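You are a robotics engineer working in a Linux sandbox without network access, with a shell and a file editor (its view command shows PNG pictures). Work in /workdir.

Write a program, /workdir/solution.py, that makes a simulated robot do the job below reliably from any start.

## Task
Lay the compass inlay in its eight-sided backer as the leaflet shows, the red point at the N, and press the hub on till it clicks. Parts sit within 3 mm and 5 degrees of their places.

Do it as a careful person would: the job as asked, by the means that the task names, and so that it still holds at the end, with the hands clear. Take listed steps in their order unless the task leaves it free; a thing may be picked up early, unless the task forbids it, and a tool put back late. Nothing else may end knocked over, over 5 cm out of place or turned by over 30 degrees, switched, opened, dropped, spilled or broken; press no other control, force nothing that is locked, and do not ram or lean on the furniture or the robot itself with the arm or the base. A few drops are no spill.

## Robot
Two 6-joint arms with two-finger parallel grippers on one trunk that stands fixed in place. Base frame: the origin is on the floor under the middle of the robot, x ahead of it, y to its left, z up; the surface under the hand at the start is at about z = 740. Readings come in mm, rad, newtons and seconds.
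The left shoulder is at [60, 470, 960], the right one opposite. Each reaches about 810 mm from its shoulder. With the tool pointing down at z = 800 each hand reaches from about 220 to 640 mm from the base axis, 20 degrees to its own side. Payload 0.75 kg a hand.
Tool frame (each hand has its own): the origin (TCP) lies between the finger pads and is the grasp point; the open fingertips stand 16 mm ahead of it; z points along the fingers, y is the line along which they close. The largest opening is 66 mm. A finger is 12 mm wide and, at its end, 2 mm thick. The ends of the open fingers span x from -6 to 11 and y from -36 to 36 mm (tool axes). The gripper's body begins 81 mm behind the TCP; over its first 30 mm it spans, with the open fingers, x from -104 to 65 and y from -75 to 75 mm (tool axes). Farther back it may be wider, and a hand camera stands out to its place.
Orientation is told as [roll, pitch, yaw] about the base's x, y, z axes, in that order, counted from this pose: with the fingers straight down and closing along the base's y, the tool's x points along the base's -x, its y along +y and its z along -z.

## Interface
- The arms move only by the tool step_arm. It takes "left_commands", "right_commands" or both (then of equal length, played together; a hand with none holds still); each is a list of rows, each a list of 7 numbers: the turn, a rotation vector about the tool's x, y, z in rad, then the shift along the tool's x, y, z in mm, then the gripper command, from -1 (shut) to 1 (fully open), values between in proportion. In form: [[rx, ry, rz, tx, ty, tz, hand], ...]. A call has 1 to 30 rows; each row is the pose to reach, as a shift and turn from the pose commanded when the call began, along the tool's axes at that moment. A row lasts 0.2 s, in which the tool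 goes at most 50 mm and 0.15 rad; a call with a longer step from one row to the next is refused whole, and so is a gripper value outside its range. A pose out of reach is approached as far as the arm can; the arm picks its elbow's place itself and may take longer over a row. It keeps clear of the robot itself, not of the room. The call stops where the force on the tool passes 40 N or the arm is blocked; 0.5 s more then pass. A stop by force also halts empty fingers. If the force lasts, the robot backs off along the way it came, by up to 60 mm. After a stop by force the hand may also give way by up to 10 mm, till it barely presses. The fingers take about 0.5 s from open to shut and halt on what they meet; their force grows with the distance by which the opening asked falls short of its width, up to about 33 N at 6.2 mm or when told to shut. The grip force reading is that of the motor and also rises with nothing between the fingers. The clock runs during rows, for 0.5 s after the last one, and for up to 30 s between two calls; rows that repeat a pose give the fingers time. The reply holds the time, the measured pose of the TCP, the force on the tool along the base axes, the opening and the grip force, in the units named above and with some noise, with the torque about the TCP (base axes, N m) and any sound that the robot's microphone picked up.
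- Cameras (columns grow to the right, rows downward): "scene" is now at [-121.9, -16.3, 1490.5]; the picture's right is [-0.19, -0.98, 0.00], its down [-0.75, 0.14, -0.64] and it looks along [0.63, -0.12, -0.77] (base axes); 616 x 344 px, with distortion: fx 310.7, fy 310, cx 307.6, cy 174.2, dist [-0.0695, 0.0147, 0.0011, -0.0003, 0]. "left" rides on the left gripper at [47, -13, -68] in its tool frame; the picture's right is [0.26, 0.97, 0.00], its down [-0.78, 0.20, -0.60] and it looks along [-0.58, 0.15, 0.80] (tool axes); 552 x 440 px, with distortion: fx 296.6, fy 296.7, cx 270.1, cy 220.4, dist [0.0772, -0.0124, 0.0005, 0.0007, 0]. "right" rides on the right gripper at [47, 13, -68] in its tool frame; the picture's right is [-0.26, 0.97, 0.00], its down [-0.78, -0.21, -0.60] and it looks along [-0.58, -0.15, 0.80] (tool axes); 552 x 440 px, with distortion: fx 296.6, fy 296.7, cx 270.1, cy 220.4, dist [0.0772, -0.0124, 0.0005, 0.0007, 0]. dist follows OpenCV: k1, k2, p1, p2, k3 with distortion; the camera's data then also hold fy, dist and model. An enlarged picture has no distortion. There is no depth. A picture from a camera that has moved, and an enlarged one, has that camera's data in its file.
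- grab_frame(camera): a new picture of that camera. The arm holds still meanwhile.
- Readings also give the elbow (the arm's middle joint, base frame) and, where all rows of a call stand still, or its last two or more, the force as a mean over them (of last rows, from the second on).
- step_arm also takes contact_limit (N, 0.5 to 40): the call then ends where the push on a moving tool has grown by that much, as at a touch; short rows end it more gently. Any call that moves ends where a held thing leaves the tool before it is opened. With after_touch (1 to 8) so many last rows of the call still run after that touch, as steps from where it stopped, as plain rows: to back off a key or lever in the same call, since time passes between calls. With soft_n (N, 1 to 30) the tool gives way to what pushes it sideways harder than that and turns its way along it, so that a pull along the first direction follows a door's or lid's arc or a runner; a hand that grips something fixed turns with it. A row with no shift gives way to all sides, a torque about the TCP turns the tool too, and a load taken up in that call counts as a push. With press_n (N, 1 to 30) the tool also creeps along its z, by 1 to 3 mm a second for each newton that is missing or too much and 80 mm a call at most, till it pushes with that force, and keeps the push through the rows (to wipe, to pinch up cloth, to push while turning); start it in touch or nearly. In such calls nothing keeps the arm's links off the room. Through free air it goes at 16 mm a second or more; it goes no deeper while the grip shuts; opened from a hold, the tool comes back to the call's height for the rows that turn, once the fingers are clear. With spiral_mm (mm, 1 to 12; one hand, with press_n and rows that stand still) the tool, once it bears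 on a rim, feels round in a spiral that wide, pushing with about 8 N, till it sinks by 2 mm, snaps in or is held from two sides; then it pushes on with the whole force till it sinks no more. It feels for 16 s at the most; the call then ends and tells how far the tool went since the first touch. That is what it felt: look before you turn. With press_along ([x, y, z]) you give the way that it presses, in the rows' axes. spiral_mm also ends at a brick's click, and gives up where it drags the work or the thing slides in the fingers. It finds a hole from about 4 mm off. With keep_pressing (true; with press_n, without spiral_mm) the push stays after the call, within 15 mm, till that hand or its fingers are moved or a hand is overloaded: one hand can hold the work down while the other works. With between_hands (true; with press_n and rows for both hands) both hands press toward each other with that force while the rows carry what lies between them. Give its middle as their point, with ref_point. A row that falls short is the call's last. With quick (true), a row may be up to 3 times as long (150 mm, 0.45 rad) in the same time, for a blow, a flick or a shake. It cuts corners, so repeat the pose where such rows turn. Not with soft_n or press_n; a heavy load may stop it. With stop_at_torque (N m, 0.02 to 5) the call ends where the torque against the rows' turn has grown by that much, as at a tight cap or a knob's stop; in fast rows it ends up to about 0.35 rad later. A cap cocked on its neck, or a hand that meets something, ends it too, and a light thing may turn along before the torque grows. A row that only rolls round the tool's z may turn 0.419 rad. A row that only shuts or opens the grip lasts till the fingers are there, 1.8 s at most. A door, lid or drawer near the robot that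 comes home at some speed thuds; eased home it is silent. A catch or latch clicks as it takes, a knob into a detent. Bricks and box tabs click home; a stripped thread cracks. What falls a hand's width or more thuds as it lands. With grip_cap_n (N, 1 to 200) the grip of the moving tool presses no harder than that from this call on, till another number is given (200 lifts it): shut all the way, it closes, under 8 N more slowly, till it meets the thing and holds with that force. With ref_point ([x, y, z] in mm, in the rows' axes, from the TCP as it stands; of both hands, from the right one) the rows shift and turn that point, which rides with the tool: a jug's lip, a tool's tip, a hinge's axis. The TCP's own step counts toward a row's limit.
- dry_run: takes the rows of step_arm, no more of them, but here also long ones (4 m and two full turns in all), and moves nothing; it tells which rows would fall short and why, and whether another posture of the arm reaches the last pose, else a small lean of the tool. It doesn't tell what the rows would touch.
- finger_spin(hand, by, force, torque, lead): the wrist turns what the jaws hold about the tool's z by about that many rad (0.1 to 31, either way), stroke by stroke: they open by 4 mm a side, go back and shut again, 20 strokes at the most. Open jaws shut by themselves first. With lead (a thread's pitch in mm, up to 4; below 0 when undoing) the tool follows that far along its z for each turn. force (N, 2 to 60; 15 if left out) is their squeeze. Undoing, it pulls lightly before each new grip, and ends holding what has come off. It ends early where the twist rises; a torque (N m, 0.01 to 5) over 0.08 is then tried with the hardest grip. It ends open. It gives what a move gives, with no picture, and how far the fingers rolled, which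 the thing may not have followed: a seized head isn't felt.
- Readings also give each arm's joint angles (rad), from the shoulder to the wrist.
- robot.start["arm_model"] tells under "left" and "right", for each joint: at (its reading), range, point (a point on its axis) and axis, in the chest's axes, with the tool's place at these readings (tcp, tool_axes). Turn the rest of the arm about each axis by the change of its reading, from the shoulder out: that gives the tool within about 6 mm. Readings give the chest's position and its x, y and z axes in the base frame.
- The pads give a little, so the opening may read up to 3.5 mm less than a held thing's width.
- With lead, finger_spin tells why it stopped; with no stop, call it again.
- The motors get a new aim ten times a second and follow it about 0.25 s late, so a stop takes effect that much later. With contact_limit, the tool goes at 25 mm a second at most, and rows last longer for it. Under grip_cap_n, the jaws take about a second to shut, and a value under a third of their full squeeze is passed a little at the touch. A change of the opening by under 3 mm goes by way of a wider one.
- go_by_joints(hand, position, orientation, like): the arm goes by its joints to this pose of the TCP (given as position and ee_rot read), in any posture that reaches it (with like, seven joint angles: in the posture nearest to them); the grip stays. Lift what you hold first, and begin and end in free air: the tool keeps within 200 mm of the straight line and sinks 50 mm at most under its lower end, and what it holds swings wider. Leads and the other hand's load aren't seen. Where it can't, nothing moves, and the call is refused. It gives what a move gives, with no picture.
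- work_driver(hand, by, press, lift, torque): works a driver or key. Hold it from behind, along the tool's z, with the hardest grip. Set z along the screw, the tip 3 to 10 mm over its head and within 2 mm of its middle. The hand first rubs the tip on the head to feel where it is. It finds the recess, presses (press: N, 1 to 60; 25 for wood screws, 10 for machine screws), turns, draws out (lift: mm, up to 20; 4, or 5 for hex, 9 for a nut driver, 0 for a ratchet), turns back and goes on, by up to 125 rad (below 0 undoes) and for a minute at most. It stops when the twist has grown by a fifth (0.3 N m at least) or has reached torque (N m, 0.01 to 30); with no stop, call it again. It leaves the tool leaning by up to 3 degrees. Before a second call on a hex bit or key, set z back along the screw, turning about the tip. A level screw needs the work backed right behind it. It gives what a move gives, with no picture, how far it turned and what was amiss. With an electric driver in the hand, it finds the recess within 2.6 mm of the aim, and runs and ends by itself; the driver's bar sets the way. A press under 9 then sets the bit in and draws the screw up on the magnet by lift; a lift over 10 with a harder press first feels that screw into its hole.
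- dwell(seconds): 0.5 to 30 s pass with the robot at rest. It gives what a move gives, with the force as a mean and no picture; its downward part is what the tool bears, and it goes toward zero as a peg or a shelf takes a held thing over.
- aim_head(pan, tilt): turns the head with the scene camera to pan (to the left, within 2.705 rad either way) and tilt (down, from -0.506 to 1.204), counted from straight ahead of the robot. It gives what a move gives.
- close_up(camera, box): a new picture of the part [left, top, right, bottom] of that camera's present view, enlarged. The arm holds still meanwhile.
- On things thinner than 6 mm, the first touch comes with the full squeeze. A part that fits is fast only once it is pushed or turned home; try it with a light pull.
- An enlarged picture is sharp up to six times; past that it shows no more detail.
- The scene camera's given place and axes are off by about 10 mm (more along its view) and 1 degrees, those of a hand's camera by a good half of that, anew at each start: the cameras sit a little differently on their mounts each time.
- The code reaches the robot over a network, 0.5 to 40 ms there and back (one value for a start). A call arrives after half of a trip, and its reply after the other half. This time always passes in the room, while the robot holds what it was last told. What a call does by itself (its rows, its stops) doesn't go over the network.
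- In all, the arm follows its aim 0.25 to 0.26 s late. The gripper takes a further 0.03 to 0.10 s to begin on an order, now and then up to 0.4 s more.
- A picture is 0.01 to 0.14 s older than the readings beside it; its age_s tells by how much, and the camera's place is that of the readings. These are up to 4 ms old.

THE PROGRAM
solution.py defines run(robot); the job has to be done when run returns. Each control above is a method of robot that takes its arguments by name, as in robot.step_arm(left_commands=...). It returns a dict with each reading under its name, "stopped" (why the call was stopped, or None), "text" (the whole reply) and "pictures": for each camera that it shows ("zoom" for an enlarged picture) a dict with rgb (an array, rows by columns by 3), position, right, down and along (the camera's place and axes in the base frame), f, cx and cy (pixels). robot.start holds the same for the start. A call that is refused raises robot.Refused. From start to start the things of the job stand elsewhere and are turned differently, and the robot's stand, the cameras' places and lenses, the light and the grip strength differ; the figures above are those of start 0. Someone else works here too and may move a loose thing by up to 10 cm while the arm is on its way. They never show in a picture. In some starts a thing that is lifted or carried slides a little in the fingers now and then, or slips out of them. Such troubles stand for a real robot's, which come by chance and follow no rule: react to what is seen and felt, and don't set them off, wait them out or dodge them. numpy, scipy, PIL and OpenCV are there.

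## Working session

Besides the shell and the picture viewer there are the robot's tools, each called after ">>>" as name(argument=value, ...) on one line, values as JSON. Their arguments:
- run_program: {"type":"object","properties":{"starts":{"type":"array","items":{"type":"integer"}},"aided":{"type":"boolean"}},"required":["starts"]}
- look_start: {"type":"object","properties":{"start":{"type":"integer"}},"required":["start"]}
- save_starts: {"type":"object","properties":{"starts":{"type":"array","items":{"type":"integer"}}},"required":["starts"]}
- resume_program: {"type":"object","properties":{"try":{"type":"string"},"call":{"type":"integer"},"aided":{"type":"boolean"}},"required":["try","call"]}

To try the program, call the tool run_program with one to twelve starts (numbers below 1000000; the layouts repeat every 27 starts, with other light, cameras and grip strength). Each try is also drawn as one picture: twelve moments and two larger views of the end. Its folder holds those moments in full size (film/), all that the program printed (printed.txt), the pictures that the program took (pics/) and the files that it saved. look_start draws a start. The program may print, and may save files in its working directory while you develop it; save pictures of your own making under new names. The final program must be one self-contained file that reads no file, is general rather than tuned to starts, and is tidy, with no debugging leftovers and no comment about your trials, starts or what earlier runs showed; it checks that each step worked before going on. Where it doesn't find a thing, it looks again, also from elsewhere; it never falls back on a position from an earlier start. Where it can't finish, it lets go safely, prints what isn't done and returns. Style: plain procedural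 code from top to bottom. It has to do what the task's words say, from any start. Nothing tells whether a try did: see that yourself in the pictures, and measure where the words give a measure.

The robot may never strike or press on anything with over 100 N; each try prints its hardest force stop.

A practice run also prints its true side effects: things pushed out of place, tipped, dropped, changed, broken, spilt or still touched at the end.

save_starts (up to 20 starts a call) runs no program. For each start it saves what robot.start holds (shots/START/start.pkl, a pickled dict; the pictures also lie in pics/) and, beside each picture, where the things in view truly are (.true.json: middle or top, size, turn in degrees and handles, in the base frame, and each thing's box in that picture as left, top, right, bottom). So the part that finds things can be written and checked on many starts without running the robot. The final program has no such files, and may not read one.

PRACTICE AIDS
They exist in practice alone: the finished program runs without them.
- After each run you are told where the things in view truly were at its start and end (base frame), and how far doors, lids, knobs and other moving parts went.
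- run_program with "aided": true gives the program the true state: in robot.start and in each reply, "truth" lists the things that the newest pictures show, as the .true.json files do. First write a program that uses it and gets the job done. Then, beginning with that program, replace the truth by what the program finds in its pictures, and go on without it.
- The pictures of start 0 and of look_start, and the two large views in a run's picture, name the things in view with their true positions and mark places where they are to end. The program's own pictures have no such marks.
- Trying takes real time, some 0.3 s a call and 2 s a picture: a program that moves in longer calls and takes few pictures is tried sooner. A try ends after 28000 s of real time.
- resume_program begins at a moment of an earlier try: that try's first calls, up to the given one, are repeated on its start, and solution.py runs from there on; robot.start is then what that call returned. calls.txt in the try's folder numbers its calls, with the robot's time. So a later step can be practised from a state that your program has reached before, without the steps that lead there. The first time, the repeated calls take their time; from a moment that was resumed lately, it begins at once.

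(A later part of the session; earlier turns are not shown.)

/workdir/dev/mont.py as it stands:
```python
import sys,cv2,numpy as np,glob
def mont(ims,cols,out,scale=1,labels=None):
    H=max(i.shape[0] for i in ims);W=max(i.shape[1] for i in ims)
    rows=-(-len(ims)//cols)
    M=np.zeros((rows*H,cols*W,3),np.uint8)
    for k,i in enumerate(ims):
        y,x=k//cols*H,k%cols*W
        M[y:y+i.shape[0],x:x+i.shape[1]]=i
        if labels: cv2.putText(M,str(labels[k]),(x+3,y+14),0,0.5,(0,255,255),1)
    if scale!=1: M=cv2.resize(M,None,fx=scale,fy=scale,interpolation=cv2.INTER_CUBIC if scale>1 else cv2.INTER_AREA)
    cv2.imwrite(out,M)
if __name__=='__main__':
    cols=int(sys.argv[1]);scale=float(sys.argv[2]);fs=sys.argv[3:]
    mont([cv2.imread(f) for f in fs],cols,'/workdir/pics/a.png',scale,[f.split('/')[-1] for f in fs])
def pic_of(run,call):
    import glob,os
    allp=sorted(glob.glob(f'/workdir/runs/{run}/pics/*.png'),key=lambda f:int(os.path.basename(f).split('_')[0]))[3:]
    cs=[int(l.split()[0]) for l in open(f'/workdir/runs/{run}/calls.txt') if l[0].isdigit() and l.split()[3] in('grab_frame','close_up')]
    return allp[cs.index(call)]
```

```bash
cd /workdir; sed -n 1645,1939p solution.py
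```

```text
    hub["pose"] = min(ends, key=lambda end: pit_of(views, end) or 0.045) @ shifted(0, 0, -HUB_SIDE)
    if tilt_of(hub["pose"]) < 0.15 and hub["pose"][2, 3] < TABLE + 5:
        hub.update(pose=flattened(hub), unsure=False, misses=0, doubt=3.0)


# ---------------------------------------------------------------- moving the backer
def choose_station(world):
    """Where the left hand reaches all of the backer from straight above: on the bare table, and best straight off a side."""
    backer, room = world["things"][0]["pose"], room_map(~world["bare"])
    rim, choices = raised(polygon(RIM), 0), []
    for x, y in itertools.product(np.arange(STAND + RIM + 48, 500, 4), np.arange(100, 300, 4)):
        way = np.array([x, y]) - backer[:2, 3]
        if 400 < np.hypot(x - SHOULDER[0], y - SHOULDER[1]) < 436 and room[cells(carry(level(x, y, 0, yaw_of(backer)), rim))].min() > 10:
            aslant = abs(wrap(8 * (np.arctan2(way[1], way[0]) - yaw_of(backer))) / 8)
            choices.append((norm(way) * (1 + 1.2 * aslant), x, y))
    if not choices:
        raise RuntimeError("there is no room for the backer within reach")
    return np.array(min(choices)[1:])


def lower_to_rim(world, grasp, opening, tolerance):
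    """Bring the left hand down to this pose in the backer's frame, and give that pose."""
    arm, backer = world["arms"]["left"], world["things"][0]
    take_turn(world, arm)
    arm["opening"] = opening
    travel(arm, lifted(arm, backer["pose"] @ grasp, CLEAR + 10))
    if not sees(look(world, arm), backer):
        raise RuntimeError("the backer isn't where it was")
    target = backer["pose"] @ grasp
    glide(arm, shifted(0, 0, 25) @ target, target, pace=6)
    if norm(miss_of(arm, target)) > tolerance:
        raise RuntimeError("the fingers don't get down at the backer's rim")
    world["stale"] = True
    return target


def side_towards(backer, way, eighths):
    """Of these sides, the one that faces this way best, as a turn of the backer's frame."""
    return max((level(0, 0, 0, k * np.pi / 4) for k in eighths), key=lambda turn: (backer["pose"] @ turn)[:3, 0] @ way)


def draw_backer(world, goal):
    """Take the backer by its rim, at the empty side that faces the goal best, and draw it over the table."""
    arm, backer = world["arms"]["left"], world["things"][0]
    way = np.r_[goal - backer["pose"][:2, 3], 0]
    side = side_towards(backer, way, [PLACES[place][1] for place in empty_places(world) if PLACES[place][0] in BORDERS])
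    for lean in (0, 0.08, 0.16, 0.24, 0.32, 0.4):
        grasps = [side @ pose((0, lean, 0), ((CHANNEL[1] + RIM) / 2, 0, FLOOR + 0.5 - 4 * lean)) @ level(0, 0, 0, turn) @ DOWN @ shifted(*-FINGERTIP)
                  for turn in (np.pi / 2, -np.pi / 2)]
        grasp = min(grasps, key=lambda tool: abs(joints_to(arm, backer["pose"] @ tool)[5]))
        if reaches(arm, backer["pose"] @ grasp, shifted(0, 0, CLEAR) @ backer["pose"] @ grasp):
            break
    target = lower_to_rim(world, grasp, 26, 4)
    set_fingers(arm, 0)
    glide(arm, *[shifted(*(way * share + 16 * unit(way) - (0, 0, 6))) @ target for share in (0.1, 1)], pace=7)
    moved = -miss_of(arm, target) * (1, 1, 0)
    move_things(assembly_of(world), shifted(*moved))
    glide(arm, shifted(*moved + (0, 0, 3)) @ target, pace=4)
    set_fingers(arm, 24)
    lift_clear(arm)


def push_way(backer, way):
    """This way, or if it slants too much from all sides of the backer, a first leg that makes up for the slant."""
    ahead, across = (backer["pose"] @ side_towards(backer, way, range(8)))[:3, :2].T
    aside = way @ across
    return abs(aside) * ahead + aside * across if abs(aside) > 0.15 * (way @ ahead) + 18 else way


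def push_backer(world):
    """Push the backer with two fingertips towards where it stood, at the side that faces away from there."""
    arm, backer = world["arms"]["left"], world["things"][0]
    way = push_way(backer, np.r_[world["home"] - (12, 0) - backer["pose"][:2, 3], 0])
    side = side_towards(backer, way, range(8))
    ahead, across = (backer["pose"] @ side)[:3, :2].T
    slant = ahead + np.clip((way @ across) / (way @ ahead), -0.15, 0.15) * across
    world["pushes"] += 1
    target = lower_to_rim(world, side @ pose((0, -0.07, 0), (-RIM - 14, 0, 5)) @ DOWN @ shifted(*-FINGERTIP), 66, 6)
    path = [joints_to(arm, shifted(*slant * length) @ target) for length in np.arange(0, way @ ahead + 20, 1.5)]
    for first in range(0, len(path), 12):
        if margin_of(path[first:first + 12][-1]) < -0.09 or miss_of(arm, target)[2] < -8:
            break
        follow(arm, path[first:first + 12], press_n=5)   # or the soft arm would dip, and wedge the backer against the table
    moved = -miss_of(arm, target) * (1, 1, 0) - 5 * ahead
    move_things(assembly_of(world), shifted(*moved))
    follow(arm, straight_path(arm, [shifted(*moved - 6 * ahead + (0, 0, 3)) @ target], 5))
    lift_clear(arm)


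def bring_backer(world):
    """Take the next step to get the backer within reach: clear its way, survey the way, draw it along."""
    backer, goal = world["things"][0]["pose"], choose_station(world)
    rims = np.vstack([carry(level(*at, 0, yaw_of(backer)), raised(polygon(RIM), 0)) for at in (backer[:2, 3], goal)])
    room = room_map(cover(empty_map(), rims, 1) > 0)
    world["way"] = room < 14
    blocking = [piece for piece in loose_in(world) if room[cells(carry(piece["pose"], edge_points(piece["kind"])))].min() < 12
                and unit(piece["pose"][:2, 3] - backer[:2, 3]) @ unit(goal - backer[:2, 3]) > -0.35]
    if blocking:
        move_aside(world, max(blocking, key=lambda piece: norm(piece["pose"][:2, 3] - goal)))
    elif not all(arm["parked"] for arm in world["arms"].values()):
        survey(world)
    else:
        draw_backer(world, goal)
        world["way"][:] = False


# ---------------------------------------------------------------- laying the pieces
def empty_places(world):
    return [place for place in range(len(PLACES)) if place not in [thing["place"] for thing in world["things"]]]


def seat_piece(world, place):
    """Set the held piece into its place."""
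    arm, kind = world["arms"]["left"], PLACES[place][0]
    entry = entry_poses(kind)
    travel(arm, seat_of(world, place) @ shifted(0, 0, 4) @ entry[0] @ inv(arm["grip"]))
    for aside in (0, 0, 1.8, -1.8, 3.5, -3.5):
        view = look(world, arm)
        if not view["holds"] or not sees(view, world["things"][0]):
            raise RuntimeError(f"the {kind} piece doesn't show over its place")
        path = [seat_of(world, place) @ step @ inv(arm["grip"]) @ shifted(aside, 0, 0) for step in entry]
        if tilt_of(path[-1] @ DOWN) > 0.35:
            raise RuntimeError(f"the {kind} piece has tipped in the fingers")
        glide(arm, *path[:2], pace=5)
        glide(arm, *path[2:], pace=2)
        if (inv(seat_of(world, place)) @ tool_of(arm) @ arm["grip"])[2, 3] < (5.5 if kind == "hub" else 1.3):
            return
        glide(arm, path[0])
    raise RuntimeError(f"the {kind} piece doesn't go in")


def press_hub(world, place):
    """Press the held hub down, harder step by step, till it clicks."""
    arm = world["arms"]["left"]
    home = seat_of(world, place) @ inv(arm["grip"])
    for depth in (4, 7, 10, 14):
        if not clicked(world):
            glide(arm, shifted(0, 0, -depth) @ home, pace=2)
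    if not clicked(world):
        raise RuntimeError("the hub doesn't click")


def check_seat(world, piece, place):
    """Look from the side whether a piece is down in its place; note it as seated if so, else where it lies."""
    arm, border = world["arms"]["left"], piece["kind"] in BORDERS
    piece.update(pose=seat_of(world, place), place=place, detail=PLATE - FLOOR)
    world["things"][0]["doubt"], arm["opening"] = 2.0, 66.0
    sides = [piece["pose"] @ level(0, 0, 62, turn + (not border) * np.pi / 2) @ shifted(-26, 0, 0) @ DOWN @ shifted(*-FINGERTIP) for turn in (0, np.pi)]
    travel(arm, max(sides, key=lambda tool: min(margin_of(joints_to(arm, tool)), 0.1) - 0.01 * abs(joints_to(arm, tool) - arm["joints"]).max()))
    view = look(world, arm)
    seat = piece["pose"] = seat_of(world, place)
    group = new_group([piece], seat, (0.05, 0.05, 0, 0 if border else 1, border, 3))
    refine(view, world["things"], [group], (9, 6, 4, 3, 2))
    rise, share = (corners_of(piece) - carry(seat, shape_of(piece)["starts"]))[:, 2], agreement(view, world["things"], [piece])
    if clicked(world) if piece["kind"] == "hub" else share[0] > FITS and rise.max() < 2.4:
        piece["pose"] = seat
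        return True
    piece.update(place=None, detail=0)
    return False


def lay(world, place):
    """Seat the held piece, let go and make sure of it."""
    arm = world["arms"]["left"]
    piece = arm["held"]
    seat_piece(world, place)
    if piece["kind"] == "hub":
        press_hub(world, place)
    let_go(arm, 6.5)
    lift_clear(arm, CLEAR + 10)
    if not check_seat(world, piece, place):
        raise RuntimeError(f"the {piece['kind']} piece doesn't sit in its place")
    world["stale"] |= place >= len(PLACES) - 2


def fill_place(world, place):
    """Lay a piece in this place, or else bring one to where the left hand can take it there."""
    kind, grasps = PLACES[place][0], grasps_for(world, place)
    pieces = sorted((piece for piece in loose_in(world) if piece["kind"] == kind), key=lambda piece: norm(piece["pose"][:3, 3] - SHOULDER))
    if not pieces:
        world["lost"] = 0
        raise RuntimeError(f"no {kind} piece is found")
    for piece in pieces:
        way = seat_grasp(world, heights_round(world, piece), piece["pose"], grasps)
        if way and piece["misses"] < 2:
            if pick_up(world, world["arms"]["left"], piece, *way):
                lay(world, place)
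            return
    move_aside(world, pieces[world["troubles"] // 2 % len(pieces)], grasps)


# ---------------------------------------------------------------- the job
def calibrate(world, arm):
    """Find how the camera sits on the hand, and look at the kit from a few sides to learn the arm's errors."""
    robot, side, sign = world["robot"], arm["side"], SIDES[arm["side"]]
    arm["mount"] = true_mount(robot.start["pictures"][side], read_tool(robot.start, side), 66)
    take_turn(world, arm)
    for x, y, height, yaw, lean in ((440, 130, 170, -0.8, 0), (470, 130, 120, 0.6, 0), (520, 150, 100, -2.0, 0.2),
                                    (610, 260, 90, -0.4, 0.45), (450, 260, 90, 2.0, 0)):
        outward = unit(np.array([x, y]) - SHOULDER[:2]) * (1, sign)
        travel(arm, pose(lean * np.array([outward[1], -outward[0], 0]), (x, y * sign, TABLE + height)) @ level(0, 0, 0, yaw * sign) @ DOWN)
        look(world, arm)
    if len(arm["sightings"]) < 3:
        raise RuntimeError(f"the {side} hand's camera doesn't find the kit")


def is_stray(piece):
    return stance_of(piece) or not lies_flat(piece) or piece["hidden"] or piece["unsure"]


def set_right(world, piece):
    """Take the next step to get a stray piece to lie upright on the open table."""
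    if is_stray_hub(piece):
        find_hub_pose(world, piece)
    elif piece["unsure"] and lies_flat(piece):
        find_underside(world, piece)
    if is_stray(piece):
        place = empty_places(world)[0]
        move_aside(world, piece, grasps_for(world, place) if piece["kind"] == PLACES[place][0] else ())


def next_step(world):
    """Do the next thing that there is to do; false once all is done."""
    backer, places = world["things"][0], empty_places(world)
    unready = [arm for arm in world["arms"].values() if len(arm["sightings"]) < 3]
    strays = [piece for piece in loose_in(world) if is_stray(piece)]
    misjudged = [piece for piece in loose_in(world) if piece["misses"] > 2]
    if world["stale"]:
        survey(world)
    elif unready:
        calibrate(world, unready[-1])
    elif misjudged:
        forget(world, misjudged[0])
        seek(world)
    elif len(missing_from(world["things"])) > world["lost"]:
        seek(world)
    elif strays:
        set_right(world, max(strays, key=lambda piece: corners_of(piece)[:, 2].mean()))
    elif not all(grasps_for(world, place) for place in places):
        bring_backer(world)
    elif places:
        fill_place(world, places[0])
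    elif norm(backer["pose"][:2, 3] - world["home"]) > 40 and world["pushes"] < 8:
        push_backer(world)
    else:
        return False
    return True


def make_safe(world):
    """After a trouble: rise, put down what a hand still holds, and leave the table to be surveyed anew."""
    world["stale"] = True
    for arm in world["arms"].values():
        if arm["parked"]:
            continue
        send(arm, [arm["aim"]] * 2)
        if arm["held"] and arm["width"] < 4:
            arm["held"]["pose"] = tool_of(arm) @ arm["grip"]
            forget(world, arm["held"])
            arm["held"] = None
        if not arm["held"] and arm["opening"] == 0:
            set_fingers(arm, min(66, arm["width"] + 8))
        lift_clear(arm, CLEAR + 10)
        if arm["held"]:
            with contextlib.suppress(world["robot"].Refused):
                go_to(arm, tool_at(arm["side"], arm["joints"]))
            look(world, arm)
            put_down(world, arm)
        park(arm)


def run(robot):
    world = {"robot": robot, "things": [new_thing("backer", shifted(0, 0, TABLE))], "way": empty_map() > 0, "last seen": {},
             "head": None, "room": None, "stale": True, "troubles": 0, "lost": 0, "pushes": 0}
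    world["arms"] = {side: new_arm(world, side) for side in SIDES}
    aim_head(robot, 0)
    fewest, steps, safe = len(PLACES), 0, True
    while world["troubles"] < 14:
        try:
            if not safe:
                make_safe(world)
                safe = True
            if world["troubles"] >= 10 or steps > 70:
                break
            if not next_step(world):
                print("The inlay is laid and the hub has clicked on; the backer stands",
                      round(norm(world["things"][0]["pose"][:2, 3] - world["home"])), "mm from where it stood.")
                return
        except (RuntimeError, ValueError, cv2.error, robot.Refused) as trouble:
            print("Trouble:", str(trouble).split(";")[0])
            world["troubles"], safe = world["troubles"] + 1, False
        steps += 1
        if len(empty_places(world)) < fewest:
            fewest, steps, world["troubles"] = len(empty_places(world)), 0, 0
    print("Not done:", ", ".join(PLACES[place][0] for place in empty_places(world)) or "putting the backer back")
```

```bash
cd /workdir; grep -v -E "step_arm$|close_up$|grab_frame$|go_by_joints$|dry_run$|aim_head$|dwell$" runs/062_start27019/calls.txt | cut -c1-200 | head -30; ls runs/062_start27019/pics | wc -l; ls runs/062_start27019/pics | tail -40
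```

```text
350
641_left.json
641_left.png
649_scene.json
649_scene.png
650_zoom.json
650_zoom.png
651_zoom.json
651_zoom.png
652_zoom.json
652_zoom.png
653_zoom.json
653_zoom.png
654_zoom.json
654_zoom.png
655_zoom.json
655_zoom.png
656_zoom.json
656_zoom.png
657_zoom.json
657_zoom.png
660_left.json
660_left.png
683_scene.json
683_scene.png
684_zoom.json
684_zoom.png
685_zoom.json
685_zoom.png
686_zoom.json
686_zoom.png
687_zoom.json
687_zoom.png
688_zoom.json
688_zoom.png
689_zoom.json
689_zoom.png
690_zoom.json
690_zoom.png
691_zoom.json
691_zoom.png
```

View /workdir/runs/062_start27013/film.png

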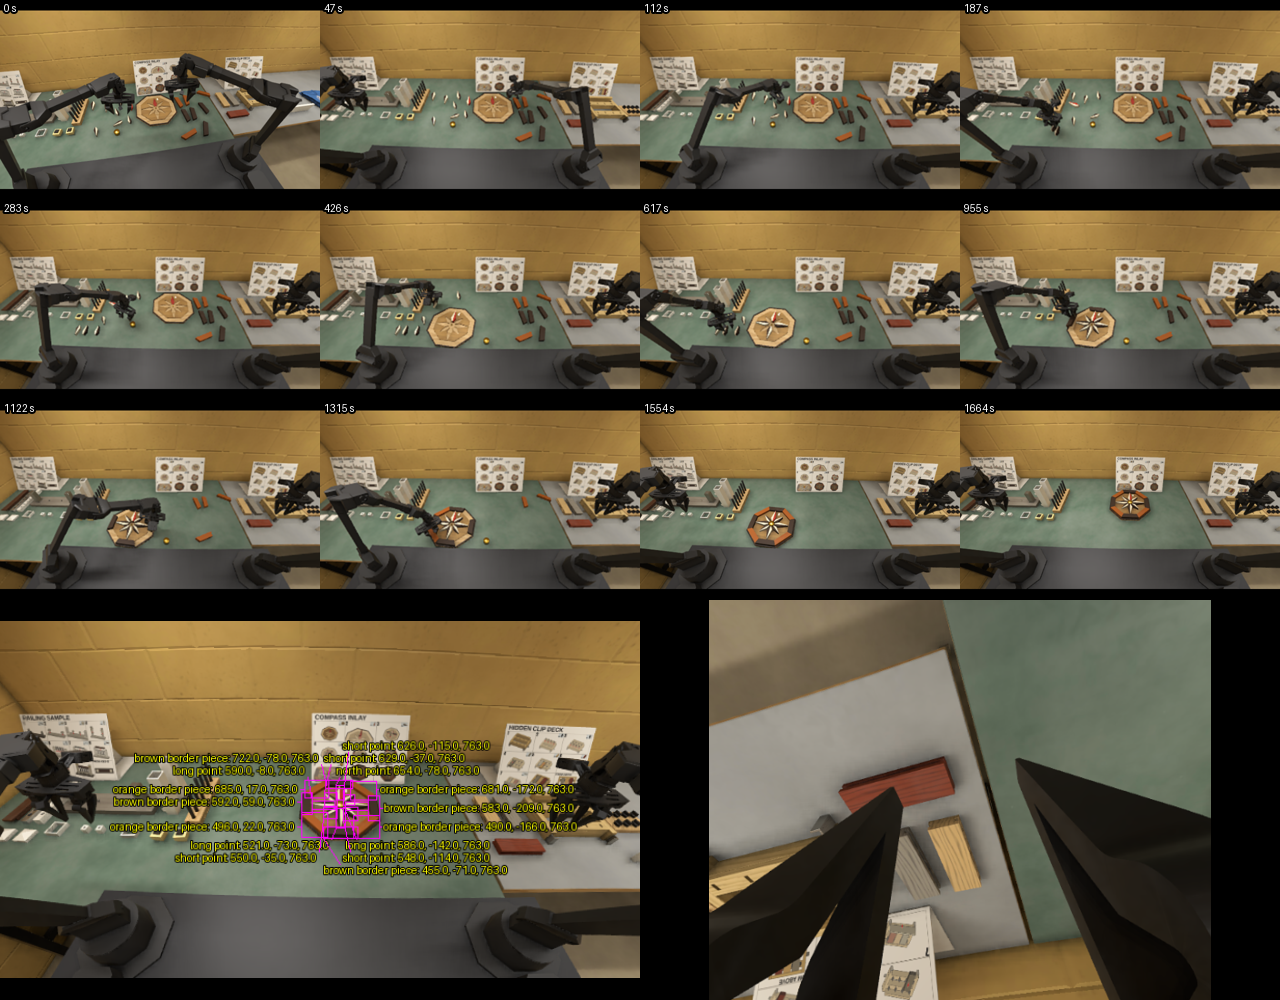

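```bash
cd /workdir; tail -75 runs/062_start27019/calls.txt | grep -v close_up | cut -c1-200; python dev/mont.py 2 1.2 runs/062_start27019/pics/641_left.png runs/062_start27019/pics/660_left.png runs/062_start27019/pics/649_scene.png runs/062_start27019/pics/683_scene.png
```

```text
563 1472.1 s step_arm
564 1473.4 s step_arm
565 1475.4 s step_arm
566 1479.5 s step_arm
567 1479.5 s grab_frame
568 1483.1 s step_arm
569 1484.8 s step_arm
570 1485.9 s step_arm
571 1488.3 s step_arm
572 1489.6 s step_arm
573 1494.2 s step_arm
574 1494.2 s grab_frame
575 1500.6 s step_arm
576 1502.5 s go_by_joints
577 1502.5 s grab_frame
586 1510.2 s step_arm
587 1510.2 s grab_frame
588 1513.5 s step_arm
589 1516.7 s step_arm
590 1519.0 s step_arm
591 1519.9 s step_arm
592 1522.0 s step_arm
593 1526.0 s step_arm
594 1527.9 s go_by_joints
595 1527.9 s grab_frame
604 1536.1 s step_arm
605 1536.8 s step_arm
606 1536.8 s grab_frame
607 1540.1 s step_arm
608 1543.3 s step_arm
609 1546.2 s step_arm
610 1549.1 s step_arm
611 1552.0 s step_arm
612 1555.0 s step_arm
613 1557.9 s step_arm
614 1560.8 s step_arm
615 1563.7 s step_arm
616 1566.6 s step_arm
617 1569.5 s step_arm
618 1572.5 s step_arm
619 1575.4 s step_arm
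620 1578.3 s step_arm
621 1581.2 s step_arm
622 1584.1 s step_arm
623 1587.0 s step_arm
624 1588.0 s step_arm
625 1589.1 s step_arm
626 1590.6 s step_arm
627 1596.0 s step_arm
628 1597.8 s go_by_joints
629 1597.8 s grab_frame
```

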